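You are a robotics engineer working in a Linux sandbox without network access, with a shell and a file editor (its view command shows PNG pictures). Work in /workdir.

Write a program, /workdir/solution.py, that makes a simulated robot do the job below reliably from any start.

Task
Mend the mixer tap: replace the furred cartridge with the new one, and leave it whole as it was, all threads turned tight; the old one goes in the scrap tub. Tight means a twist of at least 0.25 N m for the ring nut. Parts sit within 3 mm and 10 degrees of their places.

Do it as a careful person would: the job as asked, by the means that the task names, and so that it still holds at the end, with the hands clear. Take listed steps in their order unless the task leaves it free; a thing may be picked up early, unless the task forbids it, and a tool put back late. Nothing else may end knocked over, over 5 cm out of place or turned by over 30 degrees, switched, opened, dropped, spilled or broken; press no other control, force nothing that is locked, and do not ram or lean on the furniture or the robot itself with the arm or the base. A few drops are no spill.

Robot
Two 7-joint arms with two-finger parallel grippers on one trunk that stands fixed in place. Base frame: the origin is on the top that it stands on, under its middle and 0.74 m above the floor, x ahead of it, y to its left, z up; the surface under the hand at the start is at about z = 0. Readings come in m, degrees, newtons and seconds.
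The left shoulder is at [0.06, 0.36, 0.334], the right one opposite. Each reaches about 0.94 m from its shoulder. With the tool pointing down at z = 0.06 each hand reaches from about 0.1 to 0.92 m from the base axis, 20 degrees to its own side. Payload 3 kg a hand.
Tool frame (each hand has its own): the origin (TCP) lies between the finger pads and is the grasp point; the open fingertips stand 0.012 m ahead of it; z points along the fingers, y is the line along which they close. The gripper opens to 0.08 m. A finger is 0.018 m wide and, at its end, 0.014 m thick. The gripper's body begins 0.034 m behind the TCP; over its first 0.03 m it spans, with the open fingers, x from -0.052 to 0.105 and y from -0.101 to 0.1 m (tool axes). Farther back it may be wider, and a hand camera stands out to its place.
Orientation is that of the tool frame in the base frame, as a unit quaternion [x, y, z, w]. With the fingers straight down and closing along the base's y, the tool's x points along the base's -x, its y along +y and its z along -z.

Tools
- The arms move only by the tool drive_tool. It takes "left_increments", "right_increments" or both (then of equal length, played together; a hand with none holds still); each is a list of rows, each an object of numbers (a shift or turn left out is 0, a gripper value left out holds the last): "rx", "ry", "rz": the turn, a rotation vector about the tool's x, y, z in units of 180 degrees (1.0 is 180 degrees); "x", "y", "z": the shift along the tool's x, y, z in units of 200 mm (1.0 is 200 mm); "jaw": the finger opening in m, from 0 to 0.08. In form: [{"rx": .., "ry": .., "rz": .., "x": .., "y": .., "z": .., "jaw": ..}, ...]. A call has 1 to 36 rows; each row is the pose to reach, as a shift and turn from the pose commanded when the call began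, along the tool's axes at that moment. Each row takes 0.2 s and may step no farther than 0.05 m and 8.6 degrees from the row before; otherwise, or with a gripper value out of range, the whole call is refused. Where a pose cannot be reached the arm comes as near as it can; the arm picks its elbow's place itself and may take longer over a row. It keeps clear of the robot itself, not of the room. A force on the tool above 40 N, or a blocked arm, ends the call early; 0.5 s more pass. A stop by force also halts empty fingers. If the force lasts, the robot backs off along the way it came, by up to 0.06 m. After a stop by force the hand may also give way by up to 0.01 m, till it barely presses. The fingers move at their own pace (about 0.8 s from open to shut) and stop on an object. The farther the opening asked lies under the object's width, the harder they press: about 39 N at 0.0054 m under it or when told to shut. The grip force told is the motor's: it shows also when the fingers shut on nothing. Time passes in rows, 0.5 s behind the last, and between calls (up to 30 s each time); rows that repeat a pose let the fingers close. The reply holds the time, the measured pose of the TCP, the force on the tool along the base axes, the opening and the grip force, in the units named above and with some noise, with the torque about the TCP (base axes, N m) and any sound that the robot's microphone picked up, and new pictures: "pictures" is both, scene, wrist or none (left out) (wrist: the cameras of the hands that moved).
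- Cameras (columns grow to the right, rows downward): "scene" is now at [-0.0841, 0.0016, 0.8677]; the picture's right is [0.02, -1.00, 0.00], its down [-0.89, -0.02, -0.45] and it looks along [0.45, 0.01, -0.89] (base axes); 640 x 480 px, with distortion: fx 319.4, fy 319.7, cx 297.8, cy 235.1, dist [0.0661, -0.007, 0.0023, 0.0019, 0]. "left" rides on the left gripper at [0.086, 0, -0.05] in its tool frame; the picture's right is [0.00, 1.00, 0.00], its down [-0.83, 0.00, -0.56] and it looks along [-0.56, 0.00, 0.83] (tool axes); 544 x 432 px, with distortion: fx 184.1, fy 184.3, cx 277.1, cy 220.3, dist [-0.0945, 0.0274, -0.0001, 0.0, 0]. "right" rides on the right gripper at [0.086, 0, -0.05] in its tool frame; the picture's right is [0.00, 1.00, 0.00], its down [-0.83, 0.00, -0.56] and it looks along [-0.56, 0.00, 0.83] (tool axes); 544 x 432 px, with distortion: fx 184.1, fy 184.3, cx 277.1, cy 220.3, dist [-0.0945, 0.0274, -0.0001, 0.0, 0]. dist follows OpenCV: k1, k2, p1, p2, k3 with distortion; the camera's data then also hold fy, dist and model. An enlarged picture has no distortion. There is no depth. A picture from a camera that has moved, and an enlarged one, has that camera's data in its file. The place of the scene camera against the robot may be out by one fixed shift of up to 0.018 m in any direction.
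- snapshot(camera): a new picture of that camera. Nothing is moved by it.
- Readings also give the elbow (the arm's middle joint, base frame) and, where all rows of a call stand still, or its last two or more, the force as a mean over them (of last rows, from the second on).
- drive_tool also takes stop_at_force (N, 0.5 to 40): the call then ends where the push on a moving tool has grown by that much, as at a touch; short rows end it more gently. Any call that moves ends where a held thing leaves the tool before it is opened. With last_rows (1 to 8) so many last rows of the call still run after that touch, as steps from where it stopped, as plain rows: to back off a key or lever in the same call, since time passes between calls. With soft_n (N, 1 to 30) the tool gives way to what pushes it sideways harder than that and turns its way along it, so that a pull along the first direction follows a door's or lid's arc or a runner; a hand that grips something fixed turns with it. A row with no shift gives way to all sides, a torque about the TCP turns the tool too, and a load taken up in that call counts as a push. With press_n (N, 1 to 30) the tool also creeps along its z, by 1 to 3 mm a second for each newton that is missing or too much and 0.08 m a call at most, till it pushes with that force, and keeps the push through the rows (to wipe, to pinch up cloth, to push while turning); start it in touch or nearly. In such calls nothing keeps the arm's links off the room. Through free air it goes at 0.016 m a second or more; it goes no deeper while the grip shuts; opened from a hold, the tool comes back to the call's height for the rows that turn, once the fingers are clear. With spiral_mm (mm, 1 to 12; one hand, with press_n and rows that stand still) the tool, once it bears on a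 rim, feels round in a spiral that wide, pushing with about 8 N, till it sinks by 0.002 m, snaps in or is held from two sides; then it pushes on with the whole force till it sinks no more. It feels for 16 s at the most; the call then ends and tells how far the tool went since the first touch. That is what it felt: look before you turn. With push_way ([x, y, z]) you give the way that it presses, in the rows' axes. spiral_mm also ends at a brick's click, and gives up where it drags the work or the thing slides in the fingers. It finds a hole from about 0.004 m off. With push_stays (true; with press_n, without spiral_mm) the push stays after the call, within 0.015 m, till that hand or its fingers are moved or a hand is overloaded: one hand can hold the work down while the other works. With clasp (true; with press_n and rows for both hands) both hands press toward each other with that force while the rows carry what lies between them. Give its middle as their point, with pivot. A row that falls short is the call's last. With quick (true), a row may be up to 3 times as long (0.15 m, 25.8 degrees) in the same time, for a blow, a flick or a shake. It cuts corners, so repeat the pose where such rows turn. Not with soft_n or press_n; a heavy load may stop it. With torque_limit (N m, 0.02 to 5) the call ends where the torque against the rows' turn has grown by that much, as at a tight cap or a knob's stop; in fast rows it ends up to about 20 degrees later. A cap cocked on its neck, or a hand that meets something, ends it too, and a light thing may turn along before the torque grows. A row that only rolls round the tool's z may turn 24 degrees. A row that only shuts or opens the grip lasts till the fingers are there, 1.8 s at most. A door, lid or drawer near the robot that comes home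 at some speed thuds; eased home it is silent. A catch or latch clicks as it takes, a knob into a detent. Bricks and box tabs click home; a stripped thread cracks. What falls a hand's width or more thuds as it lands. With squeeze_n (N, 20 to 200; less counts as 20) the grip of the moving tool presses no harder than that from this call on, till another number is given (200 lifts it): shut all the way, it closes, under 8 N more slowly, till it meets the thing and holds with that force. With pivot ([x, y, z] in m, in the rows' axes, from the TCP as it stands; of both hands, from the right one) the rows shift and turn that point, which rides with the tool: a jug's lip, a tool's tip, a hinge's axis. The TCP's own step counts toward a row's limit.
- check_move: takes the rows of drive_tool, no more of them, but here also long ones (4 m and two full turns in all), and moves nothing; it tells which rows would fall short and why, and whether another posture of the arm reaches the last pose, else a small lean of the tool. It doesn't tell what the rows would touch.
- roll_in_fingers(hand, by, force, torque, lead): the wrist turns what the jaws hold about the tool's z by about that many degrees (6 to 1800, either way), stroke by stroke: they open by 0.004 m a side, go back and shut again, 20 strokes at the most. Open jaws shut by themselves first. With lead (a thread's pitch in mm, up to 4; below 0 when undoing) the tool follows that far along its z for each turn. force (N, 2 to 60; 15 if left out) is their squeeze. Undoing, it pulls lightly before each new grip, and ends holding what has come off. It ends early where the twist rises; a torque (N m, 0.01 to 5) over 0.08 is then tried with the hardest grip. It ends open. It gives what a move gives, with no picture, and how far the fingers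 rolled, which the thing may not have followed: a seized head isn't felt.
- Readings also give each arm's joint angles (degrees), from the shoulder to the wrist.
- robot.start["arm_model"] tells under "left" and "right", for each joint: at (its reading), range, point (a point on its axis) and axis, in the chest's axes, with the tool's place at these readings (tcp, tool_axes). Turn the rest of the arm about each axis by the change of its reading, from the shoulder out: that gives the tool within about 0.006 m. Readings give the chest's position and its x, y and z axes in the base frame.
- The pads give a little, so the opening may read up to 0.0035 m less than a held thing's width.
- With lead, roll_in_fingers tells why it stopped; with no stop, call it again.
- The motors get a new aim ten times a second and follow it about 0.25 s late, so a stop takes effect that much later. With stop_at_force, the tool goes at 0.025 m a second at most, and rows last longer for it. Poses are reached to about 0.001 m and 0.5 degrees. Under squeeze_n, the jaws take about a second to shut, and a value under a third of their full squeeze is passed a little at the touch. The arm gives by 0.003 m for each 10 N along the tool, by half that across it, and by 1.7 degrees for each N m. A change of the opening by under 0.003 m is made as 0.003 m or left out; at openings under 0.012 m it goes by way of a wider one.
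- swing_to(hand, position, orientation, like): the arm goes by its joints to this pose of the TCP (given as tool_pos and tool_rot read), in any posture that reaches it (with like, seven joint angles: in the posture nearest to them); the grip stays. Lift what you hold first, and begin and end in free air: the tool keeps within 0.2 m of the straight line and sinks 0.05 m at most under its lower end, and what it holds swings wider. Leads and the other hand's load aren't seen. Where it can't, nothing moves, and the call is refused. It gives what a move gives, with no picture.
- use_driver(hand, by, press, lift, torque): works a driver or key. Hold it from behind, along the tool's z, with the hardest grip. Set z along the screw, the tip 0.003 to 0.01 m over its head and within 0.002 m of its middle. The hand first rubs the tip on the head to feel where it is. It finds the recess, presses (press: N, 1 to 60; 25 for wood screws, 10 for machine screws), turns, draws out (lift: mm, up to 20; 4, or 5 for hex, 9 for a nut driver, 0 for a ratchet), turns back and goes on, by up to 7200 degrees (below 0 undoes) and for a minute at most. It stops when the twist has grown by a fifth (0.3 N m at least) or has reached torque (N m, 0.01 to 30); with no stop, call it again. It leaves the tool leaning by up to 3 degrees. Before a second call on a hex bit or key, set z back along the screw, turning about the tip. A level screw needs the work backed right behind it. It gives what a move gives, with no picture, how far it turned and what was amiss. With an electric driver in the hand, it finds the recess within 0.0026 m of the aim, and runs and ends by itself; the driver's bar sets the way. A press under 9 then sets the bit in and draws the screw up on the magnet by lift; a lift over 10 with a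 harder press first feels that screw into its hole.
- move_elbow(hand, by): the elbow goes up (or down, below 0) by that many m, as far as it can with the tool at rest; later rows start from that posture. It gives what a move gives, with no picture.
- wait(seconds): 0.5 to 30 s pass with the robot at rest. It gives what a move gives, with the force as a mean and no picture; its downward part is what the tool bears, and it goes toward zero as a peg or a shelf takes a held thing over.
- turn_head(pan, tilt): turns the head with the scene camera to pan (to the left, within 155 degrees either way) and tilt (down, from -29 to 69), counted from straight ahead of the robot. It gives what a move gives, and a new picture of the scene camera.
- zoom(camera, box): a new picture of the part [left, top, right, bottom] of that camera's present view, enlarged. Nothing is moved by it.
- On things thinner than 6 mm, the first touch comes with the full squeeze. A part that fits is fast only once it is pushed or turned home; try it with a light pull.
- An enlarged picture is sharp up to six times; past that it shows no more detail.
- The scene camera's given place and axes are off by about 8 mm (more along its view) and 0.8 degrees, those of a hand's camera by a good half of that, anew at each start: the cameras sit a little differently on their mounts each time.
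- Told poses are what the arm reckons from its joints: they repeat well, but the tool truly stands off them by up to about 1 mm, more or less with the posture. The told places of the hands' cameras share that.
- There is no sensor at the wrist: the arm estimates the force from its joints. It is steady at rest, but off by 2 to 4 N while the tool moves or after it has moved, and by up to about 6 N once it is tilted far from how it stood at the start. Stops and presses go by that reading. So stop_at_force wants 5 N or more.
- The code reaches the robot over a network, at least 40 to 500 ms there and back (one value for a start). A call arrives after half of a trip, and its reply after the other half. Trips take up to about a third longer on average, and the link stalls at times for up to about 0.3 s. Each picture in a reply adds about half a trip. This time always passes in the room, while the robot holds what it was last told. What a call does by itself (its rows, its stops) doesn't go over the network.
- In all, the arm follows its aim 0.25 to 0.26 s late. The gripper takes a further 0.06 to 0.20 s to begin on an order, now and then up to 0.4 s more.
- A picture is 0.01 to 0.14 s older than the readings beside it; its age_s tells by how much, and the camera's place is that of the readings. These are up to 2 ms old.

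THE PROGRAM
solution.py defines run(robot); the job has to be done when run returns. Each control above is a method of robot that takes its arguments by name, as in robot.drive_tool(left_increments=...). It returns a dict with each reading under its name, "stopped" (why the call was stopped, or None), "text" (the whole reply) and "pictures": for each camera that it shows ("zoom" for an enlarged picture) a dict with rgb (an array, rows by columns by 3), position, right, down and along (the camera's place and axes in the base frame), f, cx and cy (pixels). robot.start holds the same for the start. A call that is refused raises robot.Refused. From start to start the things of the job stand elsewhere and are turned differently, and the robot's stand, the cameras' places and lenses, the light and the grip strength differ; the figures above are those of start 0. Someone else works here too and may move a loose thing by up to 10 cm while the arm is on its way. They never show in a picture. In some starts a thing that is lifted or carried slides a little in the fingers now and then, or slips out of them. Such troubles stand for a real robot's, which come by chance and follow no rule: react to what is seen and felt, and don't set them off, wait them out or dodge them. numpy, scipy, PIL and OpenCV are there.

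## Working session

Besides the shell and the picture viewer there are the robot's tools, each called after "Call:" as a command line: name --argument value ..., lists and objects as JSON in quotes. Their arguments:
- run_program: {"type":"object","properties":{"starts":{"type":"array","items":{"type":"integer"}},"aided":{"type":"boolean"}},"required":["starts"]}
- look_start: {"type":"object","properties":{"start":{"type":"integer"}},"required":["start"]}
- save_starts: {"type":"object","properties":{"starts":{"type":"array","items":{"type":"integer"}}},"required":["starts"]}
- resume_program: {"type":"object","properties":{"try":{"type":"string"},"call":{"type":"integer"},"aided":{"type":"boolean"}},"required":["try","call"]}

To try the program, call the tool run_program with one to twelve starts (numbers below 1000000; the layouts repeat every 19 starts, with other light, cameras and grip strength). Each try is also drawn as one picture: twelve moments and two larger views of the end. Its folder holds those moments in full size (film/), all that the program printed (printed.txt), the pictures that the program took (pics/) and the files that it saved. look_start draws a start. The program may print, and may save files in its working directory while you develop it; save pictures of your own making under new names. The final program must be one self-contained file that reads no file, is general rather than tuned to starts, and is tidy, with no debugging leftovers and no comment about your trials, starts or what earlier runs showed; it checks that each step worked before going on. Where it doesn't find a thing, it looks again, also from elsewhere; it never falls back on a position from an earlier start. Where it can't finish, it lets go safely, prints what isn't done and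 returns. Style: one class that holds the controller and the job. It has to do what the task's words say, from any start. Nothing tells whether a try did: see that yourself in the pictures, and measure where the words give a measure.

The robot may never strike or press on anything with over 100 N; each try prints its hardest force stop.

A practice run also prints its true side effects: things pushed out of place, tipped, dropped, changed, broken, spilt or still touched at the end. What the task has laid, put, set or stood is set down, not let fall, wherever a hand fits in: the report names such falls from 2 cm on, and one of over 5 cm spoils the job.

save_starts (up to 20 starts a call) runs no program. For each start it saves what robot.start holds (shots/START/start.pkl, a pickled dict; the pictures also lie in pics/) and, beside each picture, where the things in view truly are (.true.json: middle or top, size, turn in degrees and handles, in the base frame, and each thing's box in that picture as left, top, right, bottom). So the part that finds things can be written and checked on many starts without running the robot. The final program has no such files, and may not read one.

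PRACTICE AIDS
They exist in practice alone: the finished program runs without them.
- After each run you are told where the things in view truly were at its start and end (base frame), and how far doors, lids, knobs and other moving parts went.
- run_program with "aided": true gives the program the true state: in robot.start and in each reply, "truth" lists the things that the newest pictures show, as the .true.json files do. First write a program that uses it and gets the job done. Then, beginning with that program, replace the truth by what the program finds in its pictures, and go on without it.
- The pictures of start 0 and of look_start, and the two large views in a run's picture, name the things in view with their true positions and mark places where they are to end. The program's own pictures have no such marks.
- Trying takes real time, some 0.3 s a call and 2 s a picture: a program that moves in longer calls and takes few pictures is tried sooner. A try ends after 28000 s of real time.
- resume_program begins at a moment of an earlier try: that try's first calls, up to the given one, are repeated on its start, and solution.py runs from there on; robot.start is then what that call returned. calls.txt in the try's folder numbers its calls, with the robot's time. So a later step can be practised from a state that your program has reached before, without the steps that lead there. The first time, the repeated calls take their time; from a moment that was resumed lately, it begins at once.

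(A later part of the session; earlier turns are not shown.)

```bash
cd /workdir && wc -l src/tap.py src/dev.py && grep -h "Trying\|SLID\|LOSE\|NOT \|tighten\|PUSH HOME\|left the tool\|thud" runs/033*/printed.txt | head -100
```

```text
 1367 src/tap.py
   96 src/dev.py
 1463 total
 597.0 #366   tighten by 32 twist 0.54 [0.43, 0.43, 0.32, 0.25, 0.42, 0.39, 0.04, 0.06, 0.28, 0.21, 0.25, 0.16, -0.02, 0.19, 0.26, 0.13, -0.11] grip 38.6
 667.7 #360   tighten by 32 twist 0.64 [0.37, 0.36, 0.46, 0.53, 0.53, 0.4, 0.47, 0.4, 0.36, 0.45, 0.64, 0.58, 0.42, 0.52, 0.45, 0.41, -0.03] grip 33.7
 725.8 #400   SLID [-0.1 -0.   0.5] [-0.  -0.2 -0. ]
Trying again: the fingers did not close on the ring.
 783.9 #437   inspect ring [ 0.4457 -0.365   0.    ] NOT SEEN q 0.01 {'name': 'hot stop ring', 'centre': [0.515, -0.393, 0.005], 'size': [0.025, 0.024, 0.01], 'yaw': -91.0, 'tilt': 0, 'foot_top_z': [0.0, 0.01]}
 783.9 #437   LOSE ring ['pick']
 928.8 #538   SLID [-2.2 -0.1 12.8] [-0.  -1.1 -0.3]
 601.5 #372   tighten by 32 twist 0.57 [0.37, 0.3, 0.41, 0.47, 0.33, 0.49, 0.64, 0.37, 0.5, 0.55, 0.44, 0.51, 0.37, 0.28, 0.24, 0.41, 0.02] grip 36.6
 559.3 #369   tighten by 32 twist 0.53 [0.35, 0.3, 0.43, 0.03, 0.43, 0.39, 0.38, 0.39, 0.43, 0.19, 0.29, 0.24, 0.33, 0.38, 0.23, 0.51, -0.06] grip 44.3
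Trying again: the fingers did not close on the ring.
 645.8 #438   inspect ring [ 0.3852 -0.2749  0.    ] NOT SEEN q 0.02 {'name': 'hot stop ring', 'centre': [0.351, -0.203, 0.005], 'size': [0.025, 0.024, 0.01], 'yaw': -91.0, 'tilt': 0, 'foot_top_z': [0.0, 0.01]}
 645.8 #438   LOSE ring ['pick']
 310.6 #222   SLID [-0.4 -0.1  1.3] [-0.  -0.1 -0. ]
 562.2 #365   tighten by 16 twist 0.53 [0.3, 0.52, 0.57, 0.56, 0.31, 0.55, 0.39, 0.79, 0.15] grip 35.6
 488.4 #329   SLID [-0.1  0.   1.8] [-0.  -0.3 -0. ]
 546.1 #361   tighten by 32 twist 0.04 [0.05, 0.05, 0.11, -0.07, 0.09, 0.1, 0.04, 0.08, 0.0, -0.07, 0.02, -0.01, 0.09, -0.07, 0.08, 0.08, 0.07] grip 38.6
 651.6 #403   tighten by 22 twist 0.71 [0.55, 0.6, 0.43, 0.25, 0.29, 0.01, 0.2, 0.3, 0.5, 0.43, 0.68, -0.07] grip 38.7
 675.5 #364   tighten by 32 twist 0.02 [0.05, -0.06, -0.02, 0.01, 0.09, -0.06, -0.02, -0.01, -0.01, 0.03, 0.04, -0.05, 0.08, -0.09, -0.02, 0.1, 0.07] grip 32.9
 709.7 #385   tighten by 32 twist 0.56 [0.23, 0.24, 0.2, 0.08, 0.18, -0.05, -0.14, 0.13, 0.34, 0.34, 0.31, 0.55, 0.62, 0.52, 0.44, 0.52, 0.02] grip 33.3
 120.0 #94   SLID [-0.7  0.   1.5] [-0.   4.2 -0. ]
 676.4 #423   tighten by 32 twist 0.56 [0.06, 0.48, 0.13, 0.38, 0.29, -0.06, 0.21, 0.51, 0.54, 0.6, 0.56, 0.54, 0.49, 0.46, 0.29, 0.29, 0.02] grip 31.8
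 742.0 #470   PUSH HOME dome False
Trying again: the fingers did not close on the ring.
 786.6 #504   inspect ring [ 0.4017 -0.1699  0.    ] NOT SEEN q 0.01 {'name': 'hot stop ring', 'centre': [0.355, -0.239, 0.005], 'size': [0.025, 0.024, 0.01], 'yaw': -61.0, 'tilt': 0, 'foot_top_z': [0.0, 0.01]}
 786.6 #504   LOSE ring ['pick']
 511.6 #339   tighten by 32 twist 0.03 [0.07, 0.03, 0.15, 0.07, 0.16, 0.0, 0.27, 0.07, 0.12, 0.12, 0.22, 0.12, 0.1, 0.16, 0.15, 0.26, 0.24] grip 40.1
 556.4 #364   tighten by 32 twist 0.15 [0.12, 0.13, 0.06, 0.06, 0.19, 0.07, 0.05, 0.29, 0.2, 0.09, 0.06, 0.07, 0.21, 0.17, 0.18, 0.18, 0.1] grip 39.8
 641.5 #401   tighten by 32 twist 0.40 [0.42, 0.34, 0.32, 0.63, 0.51, 0.55, 0.37, 0.6, 0.43, 0.49, 0.15, 0.5, 0.22, 0.53, 0.26, 0.61, 0.22] grip 39.8
  95.9 #69   SLID [ 0.7  0.  -0.2] [0.  0.4 0.3]
Trying again: the new cartridge does not go onto its seat.
 497.1 #283   SLID [-2.4  0.2  0.1] [  0.1  -2.8 -12.4]
 659.5 #379   tighten by 32 twist 0.24 [0.22, 0.19, 0.18, 0.14, 0.19, 0.04, 0.06, 0.01, 0.05, 0.03, 0.11, 0.0, 0.03, 0.07, 0.03, -0.01, -0.03] grip 38.8
 755.7 #417   tighten by 32 twist 0.13 [0.18, 0.1, 0.09, 0.05, 0.03, 0.0, -0.02, 0.0, -0.02, 0.09, 0.03, 0.09, 0.03, -0.11, 0.05, 0.0, 0.01] grip 38.2
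 793.2 #433   tighten by 14 twist 0.54 [0.31, 0.34, 0.48, 0.28, 0.61, 0.45, 0.74, 0.14] grip 38.8
 573.4 #366   tighten by 26 twist 0.70 [-0.08, 0.09, 0.52, 0.41, 0.46, 0.43, 0.13, 0.41, 0.53, 0.58, 0.61, 0.61, 0.69, -0.05] grip 33.4
 583.8 #343   tighten by 14 twist 0.46 [0.13, 0.49, 0.32, 0.51, 0.43, 0.23, 0.65, 0.12] grip 38.3
```

```bash
cd /workdir && sed -n 1,520p src/tap.py
```

```text
"""Replaces the cartridge of a mixer tap.

The right arm does the work. Lengths are in m and angles in degrees, save in SHAPES (mm). A place is a 4 x 4 frame;
a part's frame lies in its foot, on its axis, with lug or lever toward -x. A pose of the hand is
[x, y, z, yaw, lean], where lean turns it about the level line along which the fingers close.
"""
from functools import lru_cache

import cv2
import numpy as np
from scipy import ndimage
from scipy.optimize import least_squares
from scipy.spatial import ConvexHull
from scipy.spatial.transform import Rotation


# ---------------------------------------------------------------- geometry

def frame(position=(0, 0, 0), yaw=0.0, pitch=0.0):
    place = np.eye(4)
    place[:3, :3] = Rotation.from_euler('ZY', [yaw, pitch], degrees=True).as_matrix()
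    place[:3, 3] = position
    return place


def nudge(shift, turn):
    place = frame(shift)
    place[:3, :3] = Rotation.from_rotvec(turn).as_matrix()
    return place


def tool_frame(pose):
    return frame(pose[:3], pose[3], 180 + pose[4])


def apply(place, points):
    return np.asarray(points) @ place[:3, :3].T + place[:3, 3]


def within(place, points):
    return (np.asarray(points) - place[:3, 3]) @ place[:3, :3]


def wrap(angle, period=360):
    return (angle + period / 2) % period - period / 2


def yaw_of(place):
    return np.degrees(np.arctan2(-place[0, 1], place[1, 1]))


def tilt_of(place):
    return np.degrees(np.arccos(np.clip(place[2, 2], -1, 1)))


def bearing(position):
    return np.degrees(np.arctan2(position[1] - SHOULDER[1], position[0] - SHOULDER[0]))


def pose_of(place, near=None):
    """The pose of a tool frame, with its yaw wound to the middle of the wrist's range, or to near."""
    yaw = yaw_of(place)
    along = within(frame(yaw=yaw), place[:3, 2])
    near = bearing(place[:3, 3]) + 58 if near is None else near
    return np.r_[place[:3, 3], near + wrap(yaw - near), np.degrees(np.arctan2(-along[0], -along[2]))]


def raised(pose, by):
    return np.asarray(pose) + [0, 0, by, 0, 0]


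def grid(*axes):
    return np.stack(np.meshgrid(*axes, indexing='ij'), -1).reshape(-1, len(axes))


def span(half, step):
    return np.arange(-round(half / step), round(half / step) + 1) * step


def between(start, goals, step, turn):
    """Poses that lead through the goals in even steps."""
    poses = []
    for goal in goals:
        change = np.asarray(goal) - start
        count = max(1, int(np.ceil(max(np.linalg.norm(change[:3]) / step, np.hypot(*change[3:]) / turn) - 1e-6)))
        poses += [start + change * (i + 1) / count for i in range(count)]
        start = poses[-1]
    return poses


def increments(base, poses, jaw=None):
    """Rows for drive_tool that lead from the tool frame base through the poses."""
    rows, last = [], np.zeros(3)
    for pose in poses:
        step = np.linalg.inv(base) @ tool_frame(pose)
        turn = Rotation.from_matrix(step[:3, :3]).as_rotvec() / np.pi
        around = turn - 2 * turn / max(np.linalg.norm(turn), 1e-9)
        last = min(turn, around, key=lambda option: np.linalg.norm(option - last))
        rows.append(dict(zip(('x', 'y', 'z', 'rx', 'ry', 'rz'), map(float, np.r_[step[:3, 3] / 0.2, last]))))
        if jaw is not None:
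            rows[-1]['jaw'] = float(jaw)
    return rows


# ---------------------------------------------------------------- the robot and the things

def lathe(*profile, x=0.0, y=0.0):
    return [(x + r * np.cos(angle), y + r * np.sin(angle), z) for r, z in profile for angle in np.radians(range(0, 360, 10))]


def prism(*profile):
    return [(i * half, j * half, z) for half, z in profile for i in (-1, 1) for j in (-1, 1)]


def slab(half, *profile):
    return [(x, side * half, z) for x, z in profile for side in (-1, 1)]


def cartridge(body, neck):
    return [(body, lathe((17.4, 0), (17.4, 40), (16.7, 41.8))),
            (neck, lathe((12.5, 41.8), (12.5, 56.5), (11.5, 58))),
            (neck, prism((4.5, 58), (4.5, 76.5), (3.5, 79))),
            ('dark', slab(3.5, (-16.5, 31.8), (-20.1, 31.8), (-20.1, 39.5), (-16.5, 39.5)))]


# Each part is a list of convex solids with their tones; a thin solid with no tone is the mouth of a hole.
SHAPES = {
    'old cartridge': cartridge('furred', 'furred'),
    'new cartridge': cartridge('blue', 'white'),
    'nut': [('brass', lathe((24.3, 0), (24.3, 14.5))),
            (None, lathe((13, 14.5), (13, 14.6))), (None, lathe((20, 0), (20, -0.1)))],
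    'dome': [('chrome', lathe((27.8, 0), (27.9, 26.2), (25, 31.1), (15.4, 34))),
             (None, lathe((15.3, 34), (15.3, 34.1))), (None, lathe((26, 0), (26, -0.1)))],
    'ring': [('red', lathe((12.2, 0), (12.2, 10))), (None, lathe((6.65, -0.1), (6.65, 10.1)))],
    'adapter': [('white', prism((7.35, 0.1), (7.35, 11.6))), ('white', prism((7.45, 11.6), (7.45, 13.4), (6.4, 16))),
                (None, prism((4.7, 0.1), (4.7, 0)))],
    'handle': [('chrome', lathe((23, 0), (23, 28), (20, 31))),
               ('chrome', slab(8, (-19, 30), (-19, 21), (-95, 28), (-95, 35))),
               ('red', lathe((2.5, 31), (2.5, 31.1), x=-8, y=4)), ('blue', lathe((2.5, 31), (2.5, 31.1), x=-8, y=-4)),
               (None, prism((8, 0), (8, -0.1)))],
}

# seat: height of the foot on the tap; grip, waist: height over the foot at which it is held, upright and fallen;
# proud: how far over its seat it may first bear; period: the turn after which it looks the same (0: round).
CARTRIDGE = dict(seat=0.0953, height=0.079, width=0.0238, grip=0.058, waist=0.051, proud=0.004, period=360)
PARTS = {
    'old cartridge': CARTRIDGE,
    'new cartridge': CARTRIDGE,
    'nut': dict(seat=0.1268, height=0.0145, width=0.0480, grip=0.015, waist=0.007, proud=0.010, period=0),
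    'dome': dict(seat=0.118, height=0.034, width=0.0548, grip=0.025, waist=0.014, proud=0.006, period=0),
    'ring': dict(seat=0.153, height=0.010, width=0.0240, grip=0.013, waist=0.005, proud=0.003, period=0),
    'adapter': dict(seat=0.163, height=0.016, width=0.0146, grip=0.016, waist=0.008, proud=0.0095, period=90),
    'handle': dict(seat=0.156, height=0.031, width=0.0458, grip=0.020, waist=0.003, proud=0.007, period=360),
}
COVERS = ['nut', 'dome', 'ring', 'adapter', 'handle']

# The other things, as boxes (x from, x to, y from, y to, bottom, top) in their own frames.
FIXTURES = {
    'tap': [(-0.051, 0.051, -0.066, 0.066, 0, 0.036), (-0.014, 0.014, -0.087, 0.087, 0, 0.03),
            (-0.124, 0, -0.015, 0.015, 0.05, 0.097), (-0.028, 0.028, -0.028, 0.028, 0, 0.118),
            (-0.022, 0.022, -0.022, 0.022, 0, 0.135)],
    'tub': [(-0.066, -0.058, -0.066, 0.066, 0, 0.04), (0.058, 0.066, -0.066, 0.066, 0, 0.04),
            (-0.066, 0.066, -0.066, -0.058, 0, 0.04), (-0.066, 0.066, 0.058, 0.066, 0, 0.04)],
    'leaflet': [(-0.0965 + 0.0134 * i, 0.1, -0.21, 0.21, 0, 0.0265 * (i + 1)) for i in range(10)],
}

SHOULDER, LEFT_SHOULDER = np.array([0.06, -0.36]), np.array([0.06, 0.36])
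MOUNT = np.array([[0, -0.8268, -0.5625, 0.0862], [1, 0, 0, 0], [0, -0.5625, 0.8268, -0.05], [0, 0, 0, 1]])
FINGERTIPS = np.array([(-0.009, 0, 0.012), (0.009, 0, 0.012)])
HEELS = np.array([(-0.052, 0, -0.0445), (0.105, 0, -0.043)])
BODY = np.r_[grid(span(0.032, 0.016), np.linspace(-0.101, 0.101, 15), [-0.034]),
             grid(np.linspace(-0.052, 0.105, 12), span(0.025, 0.025), [-0.034]),
             grid([-0.052, 0.052, 0.105], [-0.04, 0.04], [-0.1]), grid([-0.032, 0.032], [-0.101, 0.101], [-0.1]),
             grid(span(0.065, 0.065), span(0.065, 0.065), [-0.14, -0.24])]
FOREARM = np.array([(0.16 * np.cos(angle), 0.16 * np.sin(angle), z)
                    for angle in np.radians(range(110, 251, 20)) for z in (0, 0.08)])

CELL = 0.005
CELLS = grid(0.4 + span(0.36, CELL), span(0.56, CELL), [0]).reshape(145, -1, 3)
OUTLOOKS = [(0.3, -0.22), (0.3, 0.08), (0.44, -0.08), (0.32, 0.26), (0.24, -0.06), (0.5, -0.3), (0.45, 0.24)]

FREE = np.eye(6)
LEVEL = FREE[[0, 1, 5]]
FAIR, GOOD = 0.42, 0.52


@lru_cache(maxsize=None)
def model(name):
    """A part's planes for each solid, its edge points (point, way, the normals on both sides) and toned points."""
    planes, edges, spots = [], [], []
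    chance = np.random.default_rng(0)
    for tone, solid in SHAPES[name]:
        hull = ConvexHull(np.array(solid) / 1000)
        planes.append(np.unique(hull.equations.round(7), axis=0))
        normals, triangles = hull.equations[:, :3], hull.points[hull.simplices]
        for (one, corner), other in np.ndenumerate(hull.neighbors):
            if other > one and normals[one] @ normals[other] < 0.9999:
                start, end = np.delete(triangles[one], corner, 0)
                length = np.linalg.norm(end - start)
                count = int(length / 0.0015 + chance.random())
                edges += [(start + (end - start) * (i + 0.5) / count, (end - start) / length, normals[one], normals[other])
                          for i in range(count)]
        if tone:
            area = np.linalg.norm(np.cross(triangles[:, 1] - triangles[:, 0], triangles[:, 2] - triangles[:, 0]), axis=1)
            picked = triangles[chance.choice(len(area), 100, p=area / area.sum())]
            spots.append((tone, (chance.dirichlet([1, 1, 1], 100)[..., None] * picked).sum(1)))
    return planes, np.array(edges), spots


@lru_cache(maxsize=None)
def outline(name):
    """Points that trace a part's outside."""
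    solids = [np.array(solid) / 1000 for tone, solid in SHAPES[name] if tone]
    return np.concatenate([solid[::3] if len(solid) > 30 else np.linspace(solid, solid[::-1], 4).reshape(-1, 3)
                           for solid in solids])


def centre_of(name, place):
    return apply(place, (0, 0, PARTS[name]['height'] / 2))


def turned(name, place, turn):
    """The place turned about the part's centre by a rotation vector in degrees."""
    centre = centre_of(name, place)
    return nudge(centre, np.radians(turn)) @ frame(-centre) @ place


def box_round(name, place):
    """An upright box round a part, and its frame."""
    points = apply(place, outline(name))
    middle, sides, yaw = cv2.minAreaRect((points[:, :2] * 1000).astype(np.float32))
    x, y = np.array(sides) / 2000
    return frame(np.r_[middle, 0] / 1000, yaw), (-x, x, -y, y, points[:, 2].min(), points[:, 2].max())


def rests(name, point):
    """The places in which a part can lie still on a level top at a point, grouped by attitude."""
    attitudes = [(0, 0), (90, 0)] if PARTS[name] is CARTRIDGE or name == 'ring' else [(0, 0), (180, 0), (90, 0)]
    if name == 'handle':
        attitudes = [(0, 0), (178, 0), (90, 99), (90, -99)]
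    groups = []
    for pitch, spin in attitudes:
        yaws = range(0, 360 if pitch == 90 else PARTS[name]['period'] or 1, 6 if name == 'handle' else 10)
        places = [frame(yaw=yaw, pitch=pitch) @ frame(yaw=spin) for yaw in yaws]
        lowest = apply(places[0], outline(name))[:, 2].min()
        groups.append([frame(point - np.r_[centre_of(name, place)[:2], lowest]) @ place for place in places])
    return groups


def landing(name, grasp):
    """How to set a held part down as nearly upright as the hand can lean: the hand's lean and height over the top,
    and the quarter turns that the part then still lacks. The old cartridge is laid as it comes."""
    upright = np.degrees(np.arctan2(grasp[0, 2], -grasp[2, 2]))
    choices = sorted(range(-2, 3), key=lambda turns: abs(wrap(upright - 90 * turns)))
    for turns in choices if name == 'old cartridge' else sorted(choices, key=abs):
        wanted = wrap(upright - 90 * turns)
        for lean in wanted - np.sign(wanted) * np.arange(0, 16, 3):
            hand = tool_frame([0, 0, 0, 0, lean])
            lowest = apply(hand, np.r_[apply(grasp, outline(name)), FINGERTIPS])[:, 2].min()
            if -33 < lean < 72 and apply(hand, HEELS)[:, 2].min() > lowest + 0.002:
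                return lean, -lowest, abs(turns)
    return 0.0, -apply(tool_frame(np.zeros(5)), np.r_[apply(grasp, outline(name)), FINGERTIPS])[:, 2].min(), 2


def at_ease(pose):
    """Whether the wrist is within its turn and not cramped against the shoulder."""
    wrist = apply(tool_frame(pose), (0, 0, -0.21))
    return -86 < pose[3] - bearing(pose) < 200 and np.linalg.norm(wrist[:2] - SHOULDER) > 0.29


# ---------------------------------------------------------------- pictures

def as_picture(shot, camera=None):
    if camera is None:
        camera = frame(shot['position'])
        camera[:3, :3] = np.array([shot['right'], shot['down'], shot['along']]).T
    return dict(rgb=shot['rgb'], camera=camera, focal=np.array([shot['f'], shot.get('fy', shot['f'])]),
                middle=np.array([shot['cx'], shot['cy']]), dist=shot.get('dist'))


def project(picture, points):
    seen = within(picture['camera'], points)
    flat = seen[..., :2] / np.maximum(seen[..., 2:], 1e-3)
    if picture['dist'] is not None:
        square = np.minimum((flat ** 2).sum(-1, keepdims=True), 4)
        flat = flat * (1 + picture['dist'][0] * square + picture['dist'][1] * square ** 2)
    return flat * picture['focal'] + picture['middle']


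def scale_at(picture, place):
    """Pixels per m at a place."""
    return picture['focal'][0] / max(within(picture['camera'], place[:3, 3])[2], 0.03)


def sample(image, pixels):
    """The image's values at the pixels; zero outside it."""
    flat = pixels.reshape(-1, 2).clip(-9, 9999).astype(np.float32)
    values = cv2.remap(image, np.pad(flat, ((0, 1024 - len(flat) % 1024), (0, 0))).reshape(-1, 1024, 2), None, cv2.INTER_LINEAR)
    return values.reshape(-1, *image.shape[2:])[:len(flat)].reshape(pixels.shape[:-1] + image.shape[2:])


def ramp(value, zero, one):
    return np.clip((value - zero) / (one - zero), 0, 1).astype(np.float32)


def light_of(picture):
    return np.log(cv2.GaussianBlur(picture['rgb'].astype(np.float32), (0, 0), 0.8) + 8)


def table_colour(picture):
    seen = sample(light_of(picture), project(picture, grid(np.arange(0.12, 0.42, 0.01), span(0.3, 0.01), [0])))
    return np.median(seen[seen[:, 0] > 0], 0)


def tones(picture):
    """How well each pixel fits each tone, judged against the table's colour, which takes out the camera's cast."""
    if 'tones' not in picture:
        red, green, blue = np.moveaxis(light_of(picture) - picture['table'], -1, 0)
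        warm, cool = red - green, blue - red
        neutral = ramp(cool, 0.04, 0.09) * ramp(cool, 0.4, 0.3)
        grain = cv2.blur(abs(green - cv2.GaussianBlur(green, (0, 0), 2)), (3, 3))
        picture['tones'] = dict(
            table=ramp(abs(cool), 0.09, 0.04),
            bare=ramp(abs(cool), 0.11, 0.06) * ramp(abs(warm), 0.09, 0.05) * ramp(green, -1.1, -0.8) * ramp(grain, 0.05, 0.025),
            wood=ramp(warm, 0.06, 0.14) * ramp(green - blue, 0.02, 0.08) * ramp(warm, 0.5, 0.35),
            grey=ramp(cool, 0.09, 0.15) * ramp(cool, 0.4, 0.3) * ramp(green, -0.05, -0.25),
            pale=ramp(cool, 0.04, 0.09),
            blue=ramp(cool, 0.25, 0.45),
            red=ramp(warm, 0.35, 0.55),
            dark=ramp(green, -0.5, -0.8),
            brass=ramp(cool, -0.4, -0.6) * ramp(warm, 0.45, 0.3),
            white=ramp(cool - 0.15 * green.clip(None, 0), 0.04, 0.09) * ramp(cool, 0.4, 0.3) * ramp(green, -0.7, -0.45),
            chrome=np.maximum(neutral, 0.4 * ramp(abs(cool), 0.1, 0.05)),
            furred=ramp(abs(cool), 0.35, 0.25) * ramp(green, -1, -0.7))
    return picture['tones']


def template(name):
    """Where a large thing shows which tone: (tone, points, weight)."""
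    def rim(x, y, z):
        return np.r_[grid([-x, x], span(y, y / 4), [z]), grid(span(x, x / 4), [-y, y], [z])]

    def page(ups, acrosses):
        return np.array([(-0.0965 + 0.134 * up, across, 0.265 * up) for up in ups for across in acrosses])

    if name == 'tub':
        return [('grey', rim(0.057, 0.057, 0.035), 0.4), ('grey', rim(0.035, 0.035, 0.02), 0.3), ('table', rim(0.082, 0.082, 0.02), 0.3)]
    if name == 'tap':
        return [('wood', rim(0.043, 0.058, 0.035), 0.5), ('wood', rim(0.03, 0.045, 0.035), 0.3), ('table', rim(0.068, 0.083, 0.02), 0.3)]
    ups = np.linspace(0.1, 0.6, 8)
    return [('pale', np.r_[page([0.03], span(0.2, 0.02)), page(ups, [-0.2, 0.2])], 0.4),
            ('table', np.r_[grid([-0.105], span(0.2, 0.02), [0]), page(ups, [-0.22, 0.22])], 0.4),
            ('pale', page(np.linspace(0.1, 0.9, 6), np.linspace(-0.16, 0.16, 6)), 0.24)]


def spot(picture, name, centre, reach):
    """The best score and place of a large thing's template within reach of a centre."""
    place = frame(centre)
    coarse = (span(reach[0], 0.012), span(reach[1], 0.012), span(45, 5 if name == 'leaflet' else 15))
    for xs, ys, yaws in (coarse, (span(0.021, 0.003), span(0.021, 0.003), span(9, 1.5))):
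        centres, yaws = grid(xs, ys, [0]) + place[:3, 3], yaws + yaw_of(place)
        scores = np.array([sum(weight * sample(tones(picture)[tone], project(picture, centres[:, None] + apply(frame(yaw=yaw), points))).mean(1)
                               for tone, points, weight in template(name)) for yaw in yaws])
        turn, shift = np.unravel_index(scores.argmax(), scores.shape)
        place = frame(centres[shift], yaws[turn])
    return scores.max(), place


def in_sight(picture, name, place, points):
    """Which points of a part, given in its frame, are neither behind a solid of it nor sunk in the tap."""
    eye = within(place, picture['camera'][:3, 3])
    x, y, z = within(picture['tap'], apply(place, points)).T
    clear = (np.hypot(x, y) > 0.0215) | (z > 0.134)
    for planes in model(name)[0]:
        slope = (eye - points) @ planes[:, :3].T + 1e-12
        cross = -(points @ planes[:, :3].T + planes[:, 3] + 0.00003) / slope
        clear &= np.where(slope < 0, cross, 0).max(1).clip(0) > np.where(slope > 0, cross, 1).min(1)
    return clear


def contours(picture, name, place):
    """The edge points that a part would show, their pixels and their normals in the picture."""
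    eye = within(place, picture['camera'][:3, 3])
    points, ways, one, other = model(name)[1].transpose(1, 0, 2)
    facing = [((eye - points) * normal).sum(1) > 0 for normal in (one, other)]
    shown = (facing[0] != facing[1]) | (facing[0] & ((one * other).sum(1) < 0.93))
    shown[shown] = in_sight(picture, name, place, points[shown])
    pixels = project(picture, apply(place, points[shown]))
    along = project(picture, apply(place, points[shown] + 0.0002 * ways[shown])) - pixels
    return apply(place, points[shown]), pixels, along[:, ::-1] * [1, -1] / (np.linalg.norm(along, axis=1, keepdims=True) + 1e-9)


def edginess(picture, blur, pixels, normals):
    """1 where the picture, blurred by so many pixels, has an edge with that normal; -1 where it has one across it."""
    blur = max(0.9, round(blur, 1))
    if blur not in picture:
        light = cv2.GaussianBlur(np.log(picture['rgb'].astype(np.float32) + 20), (0, 0), blur)
        light += 1.5 * (light - light.mean(2, keepdims=True))
        dx, dy = (cv2.Sobel(light, -1, *order, scale=blur / 8) for order in ((1, 0), (0, 1)))
        xx, xy, yy = (dx * dx).sum(2), (dx * dy).sum(2), (dy * dy).sum(2)
        strongest = cv2.dilate(xx + yy, np.ones((2 * int(1.5 * blur) + 1,) * 2, np.uint8))
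        picture[blur] = np.dstack([xx - yy, 2 * xy]) / (strongest + 0.025 ** 2)[..., None]
    x, y = normals.T
    return (sample(picture[blur], pixels) * np.c_[x * x - y * y, 2 * x * y]).sum(-1)


def tone_fit(picture, name, place, shifts=np.zeros((1, 3))):
    """How well the picture has a part's tones at a place, for each shift of it."""
    fits = {}
    for tone, points in model(name)[2]:
        points = apply(place, points[in_sight(picture, name, place, points)][:30])
        seen = sample(tones(picture)[tone], project(picture, points + shifts[:, None]))
        fits.setdefault(tone, []).append((seen.sum(1) + 1.5) / (len(points) + 3))
    return np.mean([np.mean(fit, 0) for fit in fits.values()], 0)


def quality(pictures, name, place):
    """How well the pictures show a part at a place, from 0 to about 1."""
    scores = []
    for picture in pictures:
        scale = scale_at(picture, place)
        _, pixels, normals = contours(picture, name, place)
        offsets = span(1, 1 / 3)[:, None, None] * max(0.0004 * scale, 1)
        edges = edginess(picture, 0.0002 * scale, pixels + offsets * normals, normals).max(0).clip(0)
        framed = ((pixels > 0) & (pixels < picture['rgb'].shape[1::-1])).all(1).sum()
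        scores.append(edges.sum() / max(framed, 0.6 * len(pixels), 1) * 0.6 * (1 + min(tone_fit(picture, name, place)[0], 0.9)))
    return np.mean(scores)


def refine(pictures, name, place, freedoms):
    """Draws a part's edges onto those of the pictures along the freedoms (rows of shift and turn): score, place."""
    offsets = span(1, 1 / 12)
    stiffness = np.diag(np.where(freedoms[:, 3:].any(1), 0.004, 0.1) ** 2)
    for reach in (0.003, 0.002, 0.0012, 0.0007, 0.0007):
        centre, rows = centre_of(name, place), []
        for picture in pictures:
            scale = scale_at(picture, place)
            points, pixels, normals = contours(picture, name, place)
            profile = edginess(picture, 0.0002 * scale, pixels + offsets[:, None, None] * normals * reach * scale, normals)
            profile *= np.exp(-offsets ** 2 / 2)[:, None]
            moved = np.array([project(picture, points + 1e-5 * (way[:3] + np.cross(way[3:], points - centre))) for way in freedoms])
            slopes = ((moved - pixels) * normals).sum(-1) / (1e-5 * scale)
            rows.append(np.r_[[offsets[profile.argmax(0)] * reach, profile.max(0).clip(0) ** 2], slopes])
        rows = np.hstack(rows)
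        found, trust, slopes, step = rows[0], rows[1], rows[2:], np.zeros(len(freedoms))
        for _ in range(6):
            weight = trust / (1 + ((found - step @ slopes) / (0.35 * reach)) ** 2)
            step = np.linalg.solve(slopes * weight @ slopes.T + stiffness, slopes * weight @ found)
        shift, turn = np.split(step @ freedoms, 2)
        if not PARTS[name]['period']:
            turn -= place[:3, 2] * (turn @ place[:3, 2])
        place = frame(shift) @ turned(name, place, np.degrees(turn))
    return quality(pictures, name, place), place


def search(pictures, name, places, shifts, freedoms, count=4):
    """The best score and place among the places, each tried at all the shifts in the first picture."""
    picture, found = pictures[0], []
    blur = 0.0012 * scale_at(picture, places[0])
    for place in places:
        points, _, normals = contours(picture, name, place)
        some = slice(None, None, len(points) // 90 + 1)
        scores = edginess(picture, blur, project(picture, points[some] + shifts[:, None]), normals[some]).mean(1)
        scores = scores + 0.4 * tone_fit(picture, name, place, shifts)
        for _ in range(3):
            best = scores.argmax()
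            found.append((scores[best], frame(shifts[best]) @ place))
            scores[np.linalg.norm(shifts - shifts[best], axis=1) < 0.005] = -9
    found.sort(key=lambda fit: -fit[0])
    return best_of(refine(pictures, name, place, freedoms) for _, place in found[:count])


def best_of(fits, favourite=None):
    """The fit with the best score; a favourite yields only to a clearly better one."""
    best = max(fits, key=lambda fit: fit[0])
    return favourite if favourite and favourite[0] > best[0] - 0.04 else best


def identify(pictures, name, point, reach):
    """The best score and place of a part that rests, in any attitude, on the top at about a point."""
    shifts = grid(span(reach, 0.003), span(reach, 0.003), [0])
    fit = best_of(search(pictures, name, places, shifts, LEVEL) for places in rests(name, point))
    if PARTS[name] is CARTRIDGE:
        freedoms = np.r_[LEVEL, [np.r_[0, 0, 0, fit[1][:3, 2]]]]
        fit = best_of(refine(pictures, name, fit[1] @ frame(yaw=spin), freedoms) for spin in range(0, 360, 20))
    return fit


# ---------------------------------------------------------------- the job

class TapMender:
    """Strips the tap, swaps the cartridge and builds the tap up again. A step that fails raises RuntimeError."""

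    def __init__(self, robot):
        self.robot = robot
        self.now = dict(robot.start)
        self.aim = self.at = None       # the commanded tool frame and pose
        self.mount = MOUNT              # the hand camera in the tool frame
        self.lens = self.table = None   # a plain picture of the hand camera, and the table's colour in it
        self.bare = np.zeros(CELLS.shape[:2], bool)
        self.where = {}                 # places of the things that stand somewhere
        self.lost = {}                  # last known points of the parts that are not where they were
        self.on_tap = ['old cartridge'] + COVERS
        self.held = self.grasp = self.grasp_seen = None
        self.taken_at = SHOULDER        # where the held part was taken
        self.snapped = False
        self.resync()

    # ---- readings and motion

    def ask(self, control, **arguments):
        try:
            reply = getattr(self.robot, control)(**arguments)
        except self.robot.Refused as refusal:
            raise RuntimeError(f'{control} was refused: {refusal}') from refusal
        self.now.update({key: value for key, value in reply.items() if key.startswith(('right_', 'left_'))})
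        self.snapped |= 'snap' in reply['text'].partition('heard:')[2]
        return reply

    def tool(self, hand='right'):
```

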